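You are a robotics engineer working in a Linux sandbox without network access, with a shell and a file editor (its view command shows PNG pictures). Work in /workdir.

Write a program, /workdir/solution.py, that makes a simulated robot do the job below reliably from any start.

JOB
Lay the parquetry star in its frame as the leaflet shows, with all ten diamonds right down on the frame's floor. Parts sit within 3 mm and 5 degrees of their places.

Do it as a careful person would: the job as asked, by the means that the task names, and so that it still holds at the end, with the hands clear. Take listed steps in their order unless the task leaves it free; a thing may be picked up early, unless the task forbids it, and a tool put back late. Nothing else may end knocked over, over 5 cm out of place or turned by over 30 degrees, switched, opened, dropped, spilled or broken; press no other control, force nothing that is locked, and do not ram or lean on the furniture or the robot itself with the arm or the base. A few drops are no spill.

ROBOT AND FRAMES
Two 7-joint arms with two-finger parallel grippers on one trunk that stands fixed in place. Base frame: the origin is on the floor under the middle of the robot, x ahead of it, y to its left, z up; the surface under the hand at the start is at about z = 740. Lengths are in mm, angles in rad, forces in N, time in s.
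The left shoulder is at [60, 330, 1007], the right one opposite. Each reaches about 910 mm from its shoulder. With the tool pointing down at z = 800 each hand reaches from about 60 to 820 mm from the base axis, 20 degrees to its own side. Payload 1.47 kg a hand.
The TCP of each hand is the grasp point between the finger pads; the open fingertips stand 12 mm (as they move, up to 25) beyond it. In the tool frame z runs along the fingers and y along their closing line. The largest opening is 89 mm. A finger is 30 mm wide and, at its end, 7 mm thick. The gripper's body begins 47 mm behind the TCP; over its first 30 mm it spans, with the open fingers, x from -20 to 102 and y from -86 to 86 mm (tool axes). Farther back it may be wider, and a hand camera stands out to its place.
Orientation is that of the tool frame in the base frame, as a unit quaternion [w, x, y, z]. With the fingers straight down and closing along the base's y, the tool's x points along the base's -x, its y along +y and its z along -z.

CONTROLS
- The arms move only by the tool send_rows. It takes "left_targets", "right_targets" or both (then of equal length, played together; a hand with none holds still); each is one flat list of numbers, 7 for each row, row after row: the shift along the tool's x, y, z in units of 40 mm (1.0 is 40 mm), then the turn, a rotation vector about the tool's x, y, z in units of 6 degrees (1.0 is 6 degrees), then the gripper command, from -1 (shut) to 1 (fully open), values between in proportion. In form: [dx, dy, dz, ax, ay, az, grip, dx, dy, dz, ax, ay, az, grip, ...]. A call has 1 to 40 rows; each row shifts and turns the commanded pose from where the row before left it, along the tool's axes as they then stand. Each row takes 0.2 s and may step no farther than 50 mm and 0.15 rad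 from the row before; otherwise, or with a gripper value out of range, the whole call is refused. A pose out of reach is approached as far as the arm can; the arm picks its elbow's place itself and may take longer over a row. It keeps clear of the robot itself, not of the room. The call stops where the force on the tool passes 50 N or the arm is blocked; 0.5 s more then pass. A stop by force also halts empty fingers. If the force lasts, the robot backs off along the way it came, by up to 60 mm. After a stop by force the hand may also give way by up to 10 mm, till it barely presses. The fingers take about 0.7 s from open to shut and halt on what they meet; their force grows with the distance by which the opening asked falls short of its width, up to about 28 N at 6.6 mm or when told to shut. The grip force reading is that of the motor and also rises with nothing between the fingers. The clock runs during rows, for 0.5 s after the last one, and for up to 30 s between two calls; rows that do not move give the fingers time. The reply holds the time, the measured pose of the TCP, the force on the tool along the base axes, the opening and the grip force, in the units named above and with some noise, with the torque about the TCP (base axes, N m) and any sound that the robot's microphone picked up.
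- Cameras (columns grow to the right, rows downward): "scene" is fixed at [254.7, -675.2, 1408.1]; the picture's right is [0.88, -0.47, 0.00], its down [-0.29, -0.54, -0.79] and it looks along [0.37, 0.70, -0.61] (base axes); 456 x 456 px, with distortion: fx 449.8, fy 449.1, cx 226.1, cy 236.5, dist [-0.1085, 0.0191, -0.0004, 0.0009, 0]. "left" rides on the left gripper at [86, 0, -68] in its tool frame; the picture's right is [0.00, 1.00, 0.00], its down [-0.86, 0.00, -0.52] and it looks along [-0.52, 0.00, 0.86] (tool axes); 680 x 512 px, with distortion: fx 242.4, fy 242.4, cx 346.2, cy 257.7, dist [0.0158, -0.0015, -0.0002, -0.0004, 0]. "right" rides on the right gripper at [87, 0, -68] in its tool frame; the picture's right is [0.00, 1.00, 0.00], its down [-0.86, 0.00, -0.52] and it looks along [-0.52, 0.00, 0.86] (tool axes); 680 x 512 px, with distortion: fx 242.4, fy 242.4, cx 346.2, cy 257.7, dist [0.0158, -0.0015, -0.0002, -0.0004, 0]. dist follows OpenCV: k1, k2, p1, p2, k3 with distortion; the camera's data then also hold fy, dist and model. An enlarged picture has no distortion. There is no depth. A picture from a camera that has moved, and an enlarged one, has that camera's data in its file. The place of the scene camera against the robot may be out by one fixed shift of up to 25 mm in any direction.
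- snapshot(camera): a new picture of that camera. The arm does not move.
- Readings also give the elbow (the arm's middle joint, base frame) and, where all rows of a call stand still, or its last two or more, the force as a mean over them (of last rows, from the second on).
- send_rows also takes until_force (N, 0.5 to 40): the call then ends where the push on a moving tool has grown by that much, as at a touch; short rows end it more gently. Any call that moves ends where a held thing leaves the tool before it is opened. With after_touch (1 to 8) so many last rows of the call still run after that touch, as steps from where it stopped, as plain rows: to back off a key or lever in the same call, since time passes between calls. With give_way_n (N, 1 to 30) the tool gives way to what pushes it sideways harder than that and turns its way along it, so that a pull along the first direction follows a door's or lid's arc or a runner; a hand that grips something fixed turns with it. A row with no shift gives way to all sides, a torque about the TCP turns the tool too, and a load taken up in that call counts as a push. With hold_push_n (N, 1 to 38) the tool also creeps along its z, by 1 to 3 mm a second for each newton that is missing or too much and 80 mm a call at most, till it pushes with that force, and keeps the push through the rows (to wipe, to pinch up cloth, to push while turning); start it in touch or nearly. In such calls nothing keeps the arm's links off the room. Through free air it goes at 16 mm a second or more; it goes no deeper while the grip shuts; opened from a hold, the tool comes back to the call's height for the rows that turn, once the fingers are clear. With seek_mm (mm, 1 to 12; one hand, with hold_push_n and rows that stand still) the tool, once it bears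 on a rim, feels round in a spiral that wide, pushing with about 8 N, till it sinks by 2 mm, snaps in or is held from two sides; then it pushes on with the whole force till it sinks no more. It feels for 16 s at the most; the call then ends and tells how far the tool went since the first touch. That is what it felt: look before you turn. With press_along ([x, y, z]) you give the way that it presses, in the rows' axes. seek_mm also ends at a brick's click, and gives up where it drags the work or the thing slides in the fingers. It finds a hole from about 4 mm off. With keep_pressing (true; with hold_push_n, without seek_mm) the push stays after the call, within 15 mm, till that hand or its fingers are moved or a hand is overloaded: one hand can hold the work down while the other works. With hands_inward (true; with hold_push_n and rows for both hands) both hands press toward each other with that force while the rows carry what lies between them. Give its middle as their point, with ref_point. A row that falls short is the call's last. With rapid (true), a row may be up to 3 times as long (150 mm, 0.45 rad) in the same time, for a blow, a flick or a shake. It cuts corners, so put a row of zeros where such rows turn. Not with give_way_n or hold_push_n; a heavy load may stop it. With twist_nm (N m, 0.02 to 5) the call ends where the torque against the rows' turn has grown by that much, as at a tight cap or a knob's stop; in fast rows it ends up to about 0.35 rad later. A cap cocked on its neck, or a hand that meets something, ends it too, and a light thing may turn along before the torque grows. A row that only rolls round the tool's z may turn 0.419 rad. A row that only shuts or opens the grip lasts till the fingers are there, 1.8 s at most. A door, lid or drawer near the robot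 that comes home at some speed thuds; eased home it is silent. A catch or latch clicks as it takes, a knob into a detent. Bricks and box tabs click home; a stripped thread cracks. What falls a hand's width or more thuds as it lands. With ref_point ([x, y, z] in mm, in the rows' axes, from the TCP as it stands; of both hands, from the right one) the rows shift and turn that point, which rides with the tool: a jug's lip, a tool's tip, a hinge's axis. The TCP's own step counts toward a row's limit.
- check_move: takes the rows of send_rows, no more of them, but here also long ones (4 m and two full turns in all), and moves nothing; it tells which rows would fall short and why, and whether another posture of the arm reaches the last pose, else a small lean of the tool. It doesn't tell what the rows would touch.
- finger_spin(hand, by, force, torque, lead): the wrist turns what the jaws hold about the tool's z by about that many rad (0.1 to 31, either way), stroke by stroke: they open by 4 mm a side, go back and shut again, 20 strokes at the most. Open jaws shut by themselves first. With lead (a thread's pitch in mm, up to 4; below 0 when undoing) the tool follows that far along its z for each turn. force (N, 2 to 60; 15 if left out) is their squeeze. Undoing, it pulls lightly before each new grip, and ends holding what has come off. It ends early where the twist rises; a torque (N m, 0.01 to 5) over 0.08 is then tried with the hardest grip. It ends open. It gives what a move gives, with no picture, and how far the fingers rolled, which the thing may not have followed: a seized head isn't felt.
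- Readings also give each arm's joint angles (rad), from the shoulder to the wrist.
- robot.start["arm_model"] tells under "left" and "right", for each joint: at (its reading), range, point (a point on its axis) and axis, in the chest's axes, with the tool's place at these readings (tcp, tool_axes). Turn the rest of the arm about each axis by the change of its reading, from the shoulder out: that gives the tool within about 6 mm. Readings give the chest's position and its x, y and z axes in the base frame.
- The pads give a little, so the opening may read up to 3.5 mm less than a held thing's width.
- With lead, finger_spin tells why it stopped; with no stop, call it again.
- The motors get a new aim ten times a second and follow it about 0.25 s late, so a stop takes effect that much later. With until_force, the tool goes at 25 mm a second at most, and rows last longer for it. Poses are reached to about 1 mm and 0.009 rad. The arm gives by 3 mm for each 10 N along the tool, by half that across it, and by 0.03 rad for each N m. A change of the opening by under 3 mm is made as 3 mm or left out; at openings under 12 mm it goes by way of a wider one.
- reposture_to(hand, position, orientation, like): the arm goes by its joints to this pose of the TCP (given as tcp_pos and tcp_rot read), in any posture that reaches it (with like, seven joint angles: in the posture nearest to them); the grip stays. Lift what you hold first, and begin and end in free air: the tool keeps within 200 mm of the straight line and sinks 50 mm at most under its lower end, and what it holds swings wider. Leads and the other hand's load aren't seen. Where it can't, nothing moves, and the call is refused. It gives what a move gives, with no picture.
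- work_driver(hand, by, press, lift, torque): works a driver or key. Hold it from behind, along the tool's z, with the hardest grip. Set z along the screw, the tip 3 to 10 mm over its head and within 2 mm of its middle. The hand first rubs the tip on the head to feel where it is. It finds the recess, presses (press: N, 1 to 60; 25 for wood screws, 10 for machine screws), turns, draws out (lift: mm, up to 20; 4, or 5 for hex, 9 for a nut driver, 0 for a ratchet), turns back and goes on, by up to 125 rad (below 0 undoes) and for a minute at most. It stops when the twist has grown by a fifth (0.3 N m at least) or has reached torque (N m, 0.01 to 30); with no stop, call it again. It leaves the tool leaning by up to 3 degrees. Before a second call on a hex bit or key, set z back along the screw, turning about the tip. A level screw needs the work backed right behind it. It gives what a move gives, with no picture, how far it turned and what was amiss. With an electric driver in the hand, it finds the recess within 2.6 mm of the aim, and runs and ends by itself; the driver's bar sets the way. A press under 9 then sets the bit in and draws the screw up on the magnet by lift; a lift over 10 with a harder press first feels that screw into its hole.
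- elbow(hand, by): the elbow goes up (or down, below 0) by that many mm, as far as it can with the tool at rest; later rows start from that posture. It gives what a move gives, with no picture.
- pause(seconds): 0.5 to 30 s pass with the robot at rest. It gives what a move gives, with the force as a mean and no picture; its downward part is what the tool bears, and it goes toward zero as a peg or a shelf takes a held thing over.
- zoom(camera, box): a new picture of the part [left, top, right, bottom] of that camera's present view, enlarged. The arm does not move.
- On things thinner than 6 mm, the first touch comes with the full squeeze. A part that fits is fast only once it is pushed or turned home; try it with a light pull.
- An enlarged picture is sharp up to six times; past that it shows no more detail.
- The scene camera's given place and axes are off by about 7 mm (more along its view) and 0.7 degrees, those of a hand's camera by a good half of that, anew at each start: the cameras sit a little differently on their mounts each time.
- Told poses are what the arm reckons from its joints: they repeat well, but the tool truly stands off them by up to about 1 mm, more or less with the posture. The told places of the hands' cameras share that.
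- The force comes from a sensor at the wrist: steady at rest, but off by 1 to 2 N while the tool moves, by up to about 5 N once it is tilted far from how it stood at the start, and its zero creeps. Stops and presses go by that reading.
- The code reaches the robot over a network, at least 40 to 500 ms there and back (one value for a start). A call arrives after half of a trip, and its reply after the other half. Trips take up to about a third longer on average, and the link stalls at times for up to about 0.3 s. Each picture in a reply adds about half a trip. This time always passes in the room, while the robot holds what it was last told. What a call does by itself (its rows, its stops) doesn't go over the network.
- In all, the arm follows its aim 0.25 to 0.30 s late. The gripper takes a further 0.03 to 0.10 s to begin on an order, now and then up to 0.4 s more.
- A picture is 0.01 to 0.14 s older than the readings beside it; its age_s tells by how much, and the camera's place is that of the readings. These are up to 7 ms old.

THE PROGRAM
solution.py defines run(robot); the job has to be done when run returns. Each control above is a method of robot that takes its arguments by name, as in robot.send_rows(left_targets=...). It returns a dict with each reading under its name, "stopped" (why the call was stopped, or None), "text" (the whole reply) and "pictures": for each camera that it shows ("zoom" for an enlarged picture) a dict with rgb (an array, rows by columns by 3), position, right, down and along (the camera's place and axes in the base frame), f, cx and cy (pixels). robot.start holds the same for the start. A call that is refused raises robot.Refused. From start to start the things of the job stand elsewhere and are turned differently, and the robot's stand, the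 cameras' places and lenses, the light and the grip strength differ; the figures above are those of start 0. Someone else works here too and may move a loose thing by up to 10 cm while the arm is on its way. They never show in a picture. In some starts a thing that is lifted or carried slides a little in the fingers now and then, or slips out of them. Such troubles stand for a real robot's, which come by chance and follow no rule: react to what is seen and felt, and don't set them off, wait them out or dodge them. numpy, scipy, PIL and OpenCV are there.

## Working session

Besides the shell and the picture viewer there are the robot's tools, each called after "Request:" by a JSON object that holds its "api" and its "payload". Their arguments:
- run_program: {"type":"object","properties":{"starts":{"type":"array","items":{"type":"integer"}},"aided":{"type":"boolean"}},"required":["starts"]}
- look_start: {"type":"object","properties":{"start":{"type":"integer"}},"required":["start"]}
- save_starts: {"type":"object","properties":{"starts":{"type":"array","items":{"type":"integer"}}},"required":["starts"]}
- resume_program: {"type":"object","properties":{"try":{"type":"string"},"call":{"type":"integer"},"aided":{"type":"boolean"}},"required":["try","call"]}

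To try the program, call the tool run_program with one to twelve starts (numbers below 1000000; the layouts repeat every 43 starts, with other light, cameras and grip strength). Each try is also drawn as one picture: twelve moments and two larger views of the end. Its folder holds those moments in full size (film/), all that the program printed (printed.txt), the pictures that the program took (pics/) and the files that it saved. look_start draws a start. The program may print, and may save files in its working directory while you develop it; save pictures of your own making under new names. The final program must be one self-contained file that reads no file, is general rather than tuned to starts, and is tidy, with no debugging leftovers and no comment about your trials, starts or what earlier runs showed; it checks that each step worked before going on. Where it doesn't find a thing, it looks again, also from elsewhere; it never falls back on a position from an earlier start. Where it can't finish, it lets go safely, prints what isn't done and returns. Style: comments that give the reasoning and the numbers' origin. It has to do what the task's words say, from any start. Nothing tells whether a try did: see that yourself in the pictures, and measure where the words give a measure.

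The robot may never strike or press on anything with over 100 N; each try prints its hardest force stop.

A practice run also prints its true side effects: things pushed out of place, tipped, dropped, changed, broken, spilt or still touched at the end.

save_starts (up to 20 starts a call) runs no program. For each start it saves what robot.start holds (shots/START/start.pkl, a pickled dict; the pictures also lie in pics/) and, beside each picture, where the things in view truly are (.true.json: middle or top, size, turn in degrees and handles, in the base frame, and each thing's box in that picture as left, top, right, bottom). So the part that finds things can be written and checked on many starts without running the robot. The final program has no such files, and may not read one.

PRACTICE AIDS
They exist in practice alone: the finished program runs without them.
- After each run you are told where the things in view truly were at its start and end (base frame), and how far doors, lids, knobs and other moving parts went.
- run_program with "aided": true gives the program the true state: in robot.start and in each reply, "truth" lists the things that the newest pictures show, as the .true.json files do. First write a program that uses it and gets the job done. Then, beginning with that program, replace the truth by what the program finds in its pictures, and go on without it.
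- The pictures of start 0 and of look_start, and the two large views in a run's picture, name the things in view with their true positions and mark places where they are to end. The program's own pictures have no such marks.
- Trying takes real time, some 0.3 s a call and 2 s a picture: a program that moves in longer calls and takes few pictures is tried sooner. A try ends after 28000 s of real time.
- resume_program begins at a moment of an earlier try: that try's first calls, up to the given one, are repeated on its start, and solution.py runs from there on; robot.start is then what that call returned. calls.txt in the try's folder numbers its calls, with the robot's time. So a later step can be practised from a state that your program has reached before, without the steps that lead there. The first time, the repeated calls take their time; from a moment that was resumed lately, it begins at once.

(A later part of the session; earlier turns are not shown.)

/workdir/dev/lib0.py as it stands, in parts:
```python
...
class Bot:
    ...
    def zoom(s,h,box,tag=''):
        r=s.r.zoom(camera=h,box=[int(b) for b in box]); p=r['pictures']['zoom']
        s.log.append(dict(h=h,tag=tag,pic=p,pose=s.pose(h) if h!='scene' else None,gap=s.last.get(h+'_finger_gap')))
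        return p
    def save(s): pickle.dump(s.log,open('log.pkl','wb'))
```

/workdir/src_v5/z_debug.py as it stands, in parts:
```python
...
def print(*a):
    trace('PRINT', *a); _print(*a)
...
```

View /tmp/fr.png

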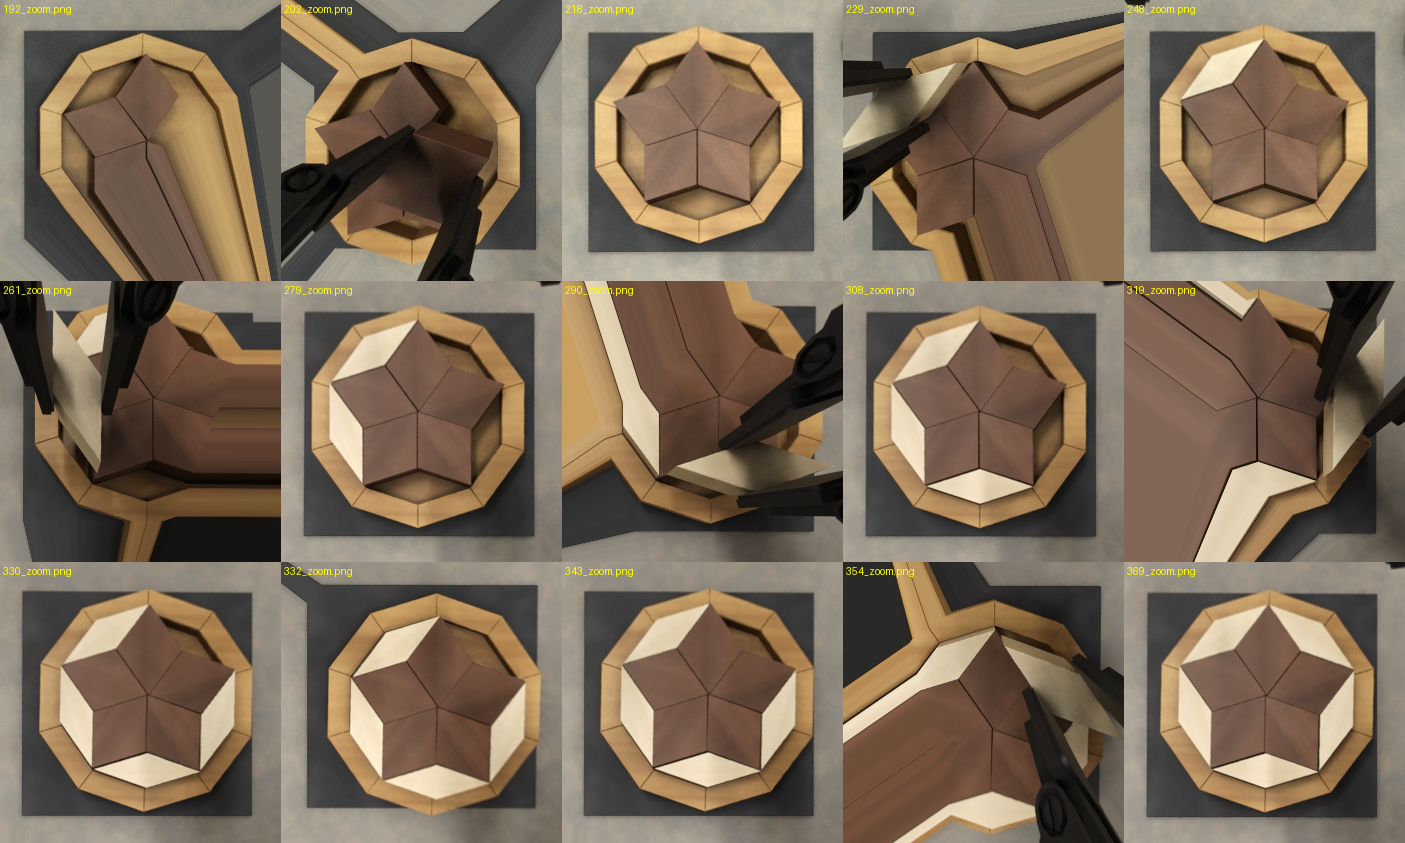

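```bash
cd /workdir && cp solution.py /workdir/final_candidate.py && cat > solution.py <<'EOF'
def run(robot):
    print(robot.start['text'])
    r = robot.zoom(camera='right', box=[166, 125, 526, 396])
    for t in r.get('truth', []):
        print(t)
EOF
```

```text
(no output)
```

Request:
{"api": "resume_program", "payload": {"try": "031_start590", "call": 283}}

```text
start 590: the program ran to its end; ended at 507 s after 1 calls; force stops 0; side effects: star slim is still touched; picture: runs/032_start590/film.png
truly, at the start (base frame, mm): broad diamond middle [498.0, 195.0, 750.0], turned -94.0 degrees; broad diamond middle [529.0, 303.0, 750.0], turned -87.0 degrees; broad diamond middle [613.0, 201.0, 750.0], turned -100.0 degrees; broad diamond middle [717.0, 194.0, 750.0], turned -92.0 degrees; broad diamond middle [661.0, 289.0, 750.0], turned -94.0 degrees; slim diamond middle [503.0, -203.0, 750.0], turned -74.0 degrees; slim diamond middle [608.0, -291.0, 750.0], turned -117.0 degrees; slim diamond middle [625.0, -228.0, 750.0], turned -86.0 degrees; slim diamond middle [676.0, -161.0, 750.0], turned -81.0 degrees; slim diamond middle [720.0, -275.0, 750.0], turned -83.0 degrees; brass finial middle [488.0, 540.0, 895.0], turned -180.0 degrees; drawer front middle [535.0, -415.0, 808.0], turned 0.0 degrees; ten-sided frame middle [585.0, 0.0, 752.0], turned -90.0 degrees; top rail middle [600.0, 540.0, 868.0], turned 180.0 degrees; divider middle [595.0, -415.0, 800.0], turned 0.0 degrees; spindle middle [534.0, 540.0, 816.0], turned -180.0 degrees
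truly, at the end (base frame, mm): broad diamond middle [626.0, -1.0, 761.0], turned -90.0 degrees; broad diamond middle [598.0, 38.0, 761.0], turned -18.0 degrees; broad diamond middle [553.0, 24.0, 761.0], turned -126.0 degrees; broad diamond middle [598.0, -39.0, 761.0], turned 18.0 degrees; broad diamond middle [553.0, -24.0, 761.0], turned -54.0 degrees; slim diamond middle [638.0, 38.0, 761.0], turned -144.0 degrees; slim diamond middle [564.0, -62.0, 772.0], turned -109.0 degrees; slim diamond middle [519.0, -1.0, 761.0], turned 0.0 degrees; slim diamond middle [566.0, 62.0, 761.0], turned -72.0 degrees; slim diamond middle [720.0, -275.0, 750.0], turned -83.0 degrees; ten-sided frame middle [585.0, 0.0, 752.0], turned -90.0 degrees; brass finial middle [488.0, 540.0, 895.0], turned -180.0 degrees; spindle middle [534.0, 540.0, 816.0], turned -180.0 degrees; drawer front middle [535.0, -415.0, 808.0], turned 0.0 degrees; divider middle [595.0, -415.0, 800.0], turned 0.0 degrees; top rail middle [600.0, 540.0, 868.0], turned 180.0 degrees
time_s: 507.0
left_tcp_pos: [338.4, 349.0, 1009.6]
left_tcp_rot: [0.003, -0.258, 0.966, -0.001]
left_force: [0.6, 0.3, -0.5]
left_moment: [-0.03, 0.09, 0.01]
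left_finger_gap: 88.8
left_grip_force: 0.0
left_joint angles: [0.19, -0.719, -0.197, 2.517, -0.133, 1.33, -2.548]
left_elbow: [-90.1, 369.1, 1261.0]
right_tcp_pos: [565.1, -63.0, 802.9]
right_tcp_rot: [-0.002, 0.307, 0.952, 0.0]
right_force: [0.4, 0.0, -0.3]
right_moment: [-0.01, 0.07, -0.01]
right_finger_gap: 28.8
right_grip_force: 28.2
right_joint angles: [0.471, 0.539, 0.016, 1.799, -0.009, 0.805, -2.025]
right_elbow: [234.1, -241.0, 1231.8]
right joints allow a turn about the tool's z of: [5.585, -1.571]
chest position: [0.2, -0.1, 1006.9]
chest axes: [[1.0, 0.0, 0.0], [0.0, 1.0, 0.0], [0.0, 0.0, 1.0]]
```

Request:
{"api": "resume_program", "payload": {"try": "031_start590", "call": 284}}

```text
start 590: the program ran to its end; ended at 510 s after 1 calls; force stops 0; side effects: star slim is still touched; picture: runs/033_start590/film.png
truly, at the start (base frame, mm): broad diamond middle [498.0, 195.0, 750.0], turned -94.0 degrees; broad diamond middle [529.0, 303.0, 750.0], turned -87.0 degrees; broad diamond middle [613.0, 201.0, 750.0], turned -100.0 degrees; broad diamond middle [717.0, 194.0, 750.0], turned -92.0 degrees; broad diamond middle [661.0, 289.0, 750.0], turned -94.0 degrees; slim diamond middle [503.0, -203.0, 750.0], turned -74.0 degrees; slim diamond middle [608.0, -291.0, 750.0], turned -117.0 degrees; slim diamond middle [625.0, -228.0, 750.0], turned -86.0 degrees; slim diamond middle [676.0, -161.0, 750.0], turned -81.0 degrees; slim diamond middle [720.0, -275.0, 750.0], turned -83.0 degrees; brass finial middle [488.0, 540.0, 895.0], turned -180.0 degrees; drawer front middle [535.0, -415.0, 808.0], turned 0.0 degrees; ten-sided frame middle [585.0, 0.0, 752.0], turned -90.0 degrees; top rail middle [600.0, 540.0,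 868.0], turned 180.0 degrees; divider middle [595.0, -415.0, 800.0], turned 0.0 degrees; spindle middle [534.0, 540.0, 816.0], turned -180.0 degrees
truly, at the end (base frame, mm): broad diamond middle [626.0, -1.0, 761.0], turned -90.0 degrees; broad diamond middle [598.0, 38.0, 761.0], turned -18.0 degrees; broad diamond middle [553.0, 24.0, 761.0], turned -126.0 degrees; broad diamond middle [598.0, -39.0, 761.0], turned 18.0 degrees; broad diamond middle [553.0, -24.0, 761.0], turned -54.0 degrees; slim diamond middle [638.0, 38.0, 761.0], turned -144.0 degrees; slim diamond middle [564.0, -62.0, 766.0], turned -109.0 degrees; slim diamond middle [519.0, -1.0, 761.0], turned 0.0 degrees; slim diamond middle [566.0, 62.0, 761.0], turned -72.0 degrees; slim diamond middle [720.0, -275.0, 750.0], turned -83.0 degrees; ten-sided frame middle [585.0, 0.0, 752.0], turned -90.0 degrees; brass finial middle [488.0, 540.0, 895.0], turned -180.0 degrees; spindle middle [534.0, 540.0, 816.0], turned -180.0 degrees; drawer front middle [535.0, -415.0, 808.0], turned 0.0 degrees; divider middle [595.0, -415.0, 800.0], turned 0.0 degrees; top rail middle [600.0, 540.0, 868.0], turned 180.0 degrees
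time_s: 509.6
left_tcp_pos: [338.3, 349.0, 1009.6]
left_tcp_rot: [0.003, -0.258, 0.966, -0.001]
left_force: [0.6, 0.5, -0.5]
left_moment: [-0.06, 0.09, 0.01]
left_finger_gap: 88.8
left_grip_force: 0.0
left_joint angles: [0.19, -0.719, -0.197, 2.517, -0.133, 1.33, -2.548]
left_elbow: [-90.1, 369.1, 1261.0]
right_tcp_pos: [565.2, -62.9, 796.4]
right_tcp_rot: [-0.002, 0.308, 0.951, 0.0]
right_force: [0.3, 0.2, -0.2]
right_moment: [-0.02, 0.06, -0.02]
right_finger_gap: 28.8
right_grip_force: 28.2
right_joint angles: [0.471, 0.55, 0.017, 1.801, -0.009, 0.792, -2.025]
right_elbow: [236.1, -239.0, 1228.8]
right joints allow a turn about the tool's z of: [5.76, -1.571]
chest position: [0.2, -0.1, 1006.9]
chest axes: [[1.0, 0.0, 0.0], [0.0, 1.0, 0.0], [0.0, 0.0, 1.0]]
```

Request:
{"api": "resume_program", "payload": {"try": "031_start590", "call": 287}}

```text
start 590: the program ran to its end; ended at 514 s after 1 calls; force stops 0; side effects: none; picture: runs/034_start590/film.png
truly, at the start (base frame, mm): broad diamond middle [498.0, 195.0, 750.0], turned -94.0 degrees; broad diamond middle [529.0, 303.0, 750.0], turned -87.0 degrees; broad diamond middle [613.0, 201.0, 750.0], turned -100.0 degrees; broad diamond middle [717.0, 194.0, 750.0], turned -92.0 degrees; broad diamond middle [661.0, 289.0, 750.0], turned -94.0 degrees; slim diamond middle [503.0, -203.0, 750.0], turned -74.0 degrees; slim diamond middle [608.0, -291.0, 750.0], turned -117.0 degrees; slim diamond middle [625.0, -228.0, 750.0], turned -86.0 degrees; slim diamond middle [676.0, -161.0, 750.0], turned -81.0 degrees; slim diamond middle [720.0, -275.0, 750.0], turned -83.0 degrees; brass finial middle [488.0, 540.0, 895.0], turned -180.0 degrees; drawer front middle [535.0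, -415.0, 808.0], turned 0.0 degrees; ten-sided frame middle [585.0, 0.0, 752.0], turned -90.0 degrees; top rail middle [600.0, 540.0, 868.0], turned 180.0 degrees; divider middle [595.0, -415.0, 800.0], turned 0.0 degrees; spindle middle [534.0, 540.0, 816.0], turned -180.0 degrees
truly, at the end (base frame, mm): broad diamond middle [626.0, -1.0, 761.0], turned -90.0 degrees; broad diamond middle [598.0, 38.0, 761.0], turned -18.0 degrees; broad diamond middle [553.0, 24.0, 761.0], turned -126.0 degrees; broad diamond middle [598.0, -39.0, 761.0], turned 18.0 degrees; broad diamond middle [553.0, -23.0, 761.0], turned -54.0 degrees; slim diamond middle [638.0, 38.0, 761.0], turned -144.0 degrees; slim diamond middle [565.0, -62.0, 761.0], turned -109.0 degrees; slim diamond middle [519.0, -1.0, 761.0], turned 0.0 degrees; slim diamond middle [566.0, 62.0, 761.0], turned -72.0 degrees; slim diamond middle [720.0, -275.0, 750.0], turned -83.0 degrees; ten-sided frame middle [585.0, 0.0, 752.0], turned -90.0 degrees; brass finial middle [488.0, 540.0, 895.0], turned -180.0 degrees; spindle middle [534.0, 540.0, 816.0], turned -180.0 degrees; parquetry leaflet middle [883.0, 159.0, 873.0], turned -90.0 degrees; top rail middle [600.0, 540.0, 868.0], turned 180.0 degrees; spindle middle [578.0, 540.0, 816.0], turned 180.0 degrees
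1.52 times; it has an f, cx and cy of its own
```

```bash
cd /workdir && cp final_candidate.py solution.py && md5sum solution.py && python - <<'EOF'
from PIL import Image
ims=[Image.open('runs/031_start590/pics/%s_zoom.png'%n).convert('RGB') for n in ('319','330','332')]
print([i.size for i in ims])
out=Image.new('RGB',(sum(i.width for i in ims),max(i.height for i in ims))); x=0
for i in ims: out.paste(i,(x,0)); x+=i.width
out.save('/tmp/three.png')
EOF
```

```text
77cd977791d73043f552696a927649ba  solution.py
[(680, 513), (680, 513), (680, 513)]
```

View /tmp/three.png

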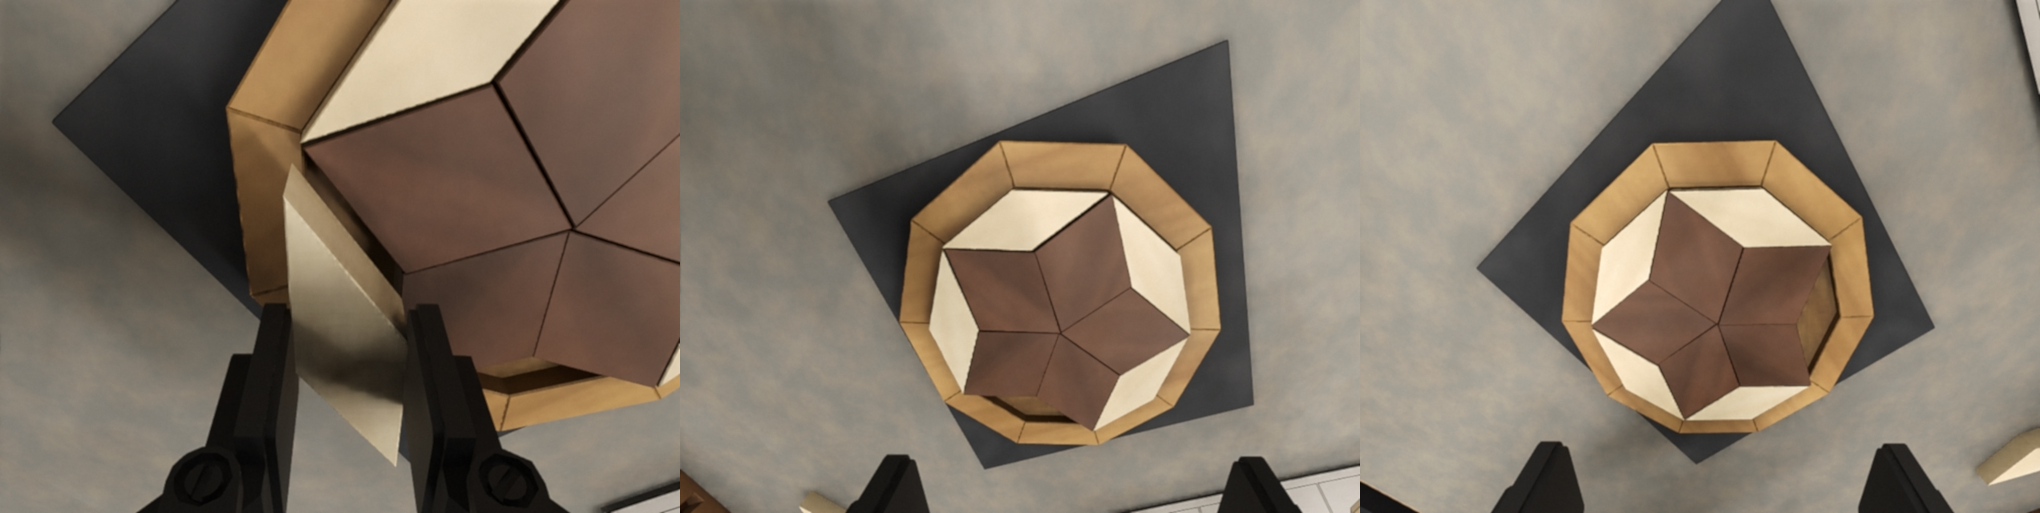

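View /workdir/runs/031_start85/film.png

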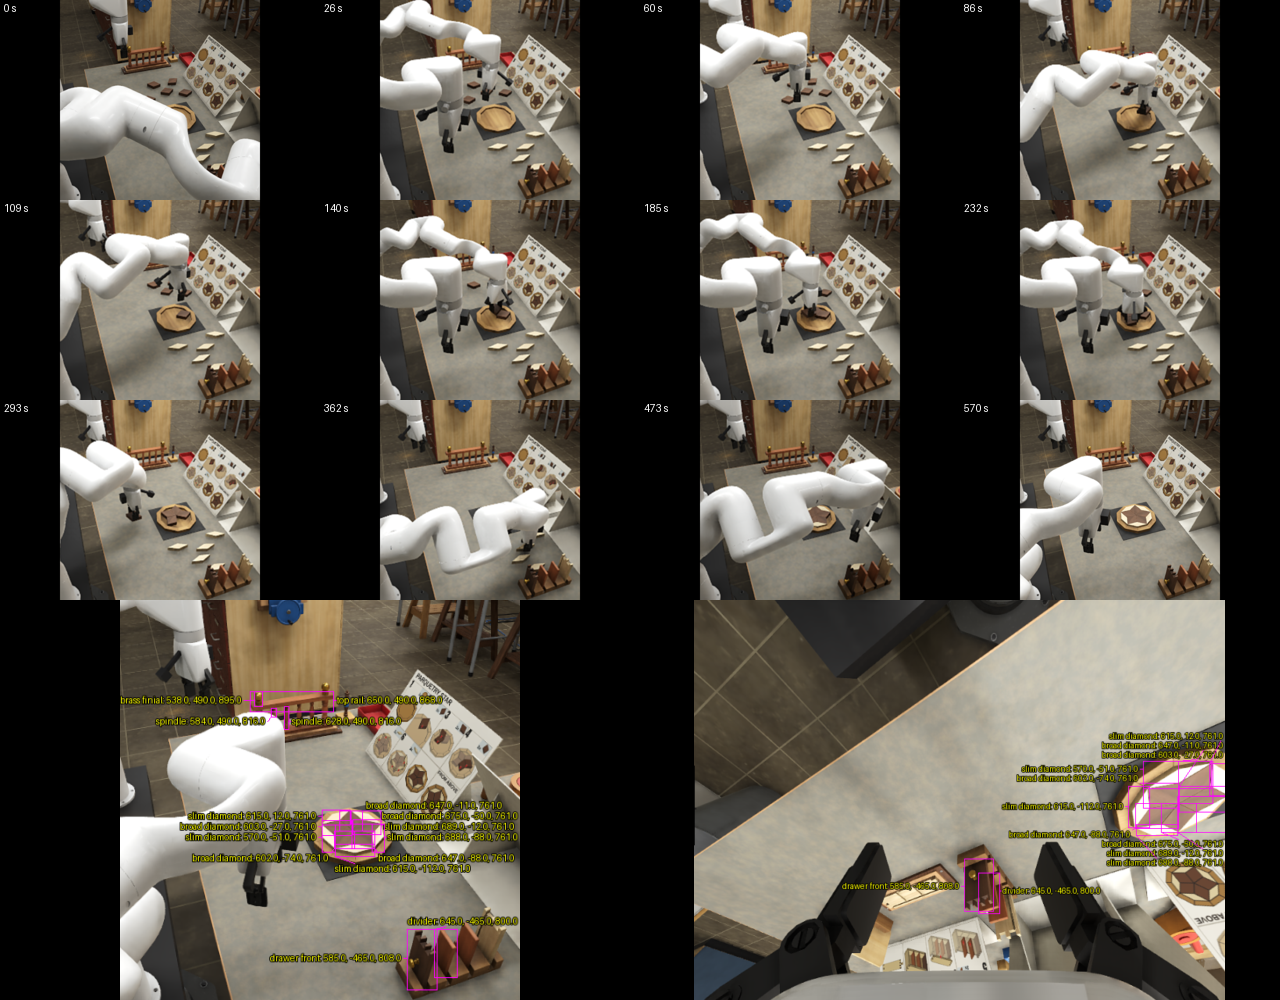

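```bash
cd /workdir && sed -n 165,331p runs/031_start85/calls.txt | awk '{printf "%s:%s:%s ", $1,$2,substr($4,1,2)}'; ls runs/031_start85/pics | grep png | tr '\n' ' ' | sed 's/_zoom.png//g'
```

```text
165:301.0:se 166:302.2:se 167:303.3:se 168:305.4:se 169:306.5:se 170:308.4:se 171:308.6:ch 172:309.7:se 173:311.2:se 174:314.8:se 175:316.3:se 176:318.4:se 177:318.5:zo 178:319.8:ch 179:321.8:se 180:322.0:zo 181:323.7:se 182:326.2:se 183:327.4:se 184:329.1:se 185:332.4:se 186:332.5:zo 187:334.2:se 188:336.1:se 189:337.3:se 190:338.4:se 191:340.7:se 192:341.7:se 193:343.6:se 194:343.8:ch 195:345.3:se 196:346.8:se 197:350.5:se 198:352.0:se 199:354.3:se 200:354.4:zo 201:355.4:ch 202:357.4:se 203:357.6:zo 204:359.3:se 205:361.8:se 206:363.1:se 207:364.7:se 208:368.0:se 209:368.2:zo 210:369.8:se 211:371.7:se 212:373.0:se 213:374.1:se 214:375.2:se 215:376.2:se 216:377.3:se 217:379.3:se 218:380.4:se 219:382.3:se 220:382.5:ch 221:384.0:se 222:385.5:se 223:389.1:se 224:390.6:se 225:392.1:se 226:392.2:zo 227:393.1:ch 228:398.0:se 229:398.2:zo 230:399.8:se 231:402.3:se 232:403.6:se 233:405.2:se 234:408.5:se 235:408.6:zo 236:409.9:se 237:411.8:se 238:413.1:se 239:414.1:se 240:415.2:se 241:416.3:se 242:417.3:se 243:419.4:se 244:420.5:se 245:422.3:se 246:422.6:ch 247:424.1:se 248:425.6:se 249:429.2:se 250:430.6:se 251:433.9:se 252:434.0:zo 253:434.9:ch 254:437.1:se 255:437.2:zo 256:439.0:se 257:441.3:se 258:442.3:se 259:443.4:se 260:445.1:se 261:447.6:se 262:447.8:zo 263:449.0:se 264:450.9:se 265:452.1:se 266:453.2:se 267:454.3:se 268:456.4:se 269:457.4:se 270:459.3:se 271:459.6:ch 272:461.0:se 273:462.5:se 274:465.9:se 275:467.4:se 276:469.0:se 277:469.1:zo 278:472.6:se 279:472.8:zo 280:477.7:se 281:477.8:zo 282:481.4:ch 283:482.9:se 284:483.0:zo 285:485.3:se 286:488.7:se 287:492.9:se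 288:494.5:se 289:496.0:se 290:496.1:zo 291:498.5:ch 292:501.3:se 293:501.4:zo 294:503.2:se 295:505.7:se 296:506.7:se 297:508.0:se 298:509.2:se 299:510.9:se 300:518.6:se 301:518.8:zo 302:521.6:ch 303:526.0:se 304:526.2:zo 305:527.9:se 306:530.4:se 307:531.5:se 308:532.8:se 309:534.5:se 310:537.0:se 311:537.1:zo 312:538.7:se 313:539.9:se 314:541.8:se 315:543.1:se 316:544.2:se 317:545.2:se 318:546.3:se 319:547.6:se 320:548.7:se 321:550.7:se 322:551.8:se 323:553.8:se 324:554.0:ch 325:555.5:se 326:557.0:se 327:560.3:se 328:561.8:se 329:565.9:se 330:566.0:zo 331:570.1:se 000_left.png 000_right.png 000_scene.png 005 015 017 020 022 032 034 037 039 043 054 073 081 089 109 112 120 139 142 149 169 172 190 197 212 215 222 237 240 247 265 268 275 293 296 303 319 322 324 327 333 337 345 349 356 376 
```

```bash
cd /workdir && md5sum solution.py runs/031_start590/solution.py; ls runs | sed 's/.*_start//' | sort -nu | tr '\n' ' '; python -c "
import random
r=random.Random(5); used={s%43 for s in [79,80,81,82,83,84,85,186,287,388,489,590]}
out=[]
while len(out)<12:
    s=r.randrange(1000,999999)
    if s%43 not in used: used.add(s%43); out.append(s)
print(); print(out)"
```

```text
77cd977791d73043f552696a927649ba  solution.py
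77cd977791d73043f552696a927649ba  runs/031_start590/solution.py
0 1 2 3 4 5 6 7 8 9 10 11 12 13 14 15 16 17 18 19 20 21 22 23 24 25 26 27 28 29 30 31 32 33 34 35 36 37 38 39 40 41 42 43 44 45 46 47 48 49 50 51 52 53 54 55 56 57 58 59 60 61 62 63 64 65 66 67 68 69 70 71 72 73 74 75 76 77 78 79 80 81 82 83 84 85 186 287 388 489 590 
[654159, 268853, 778820, 376951, 834820, 724985, 989230, 968127, 556787, 31414, 990181, 262150]
```

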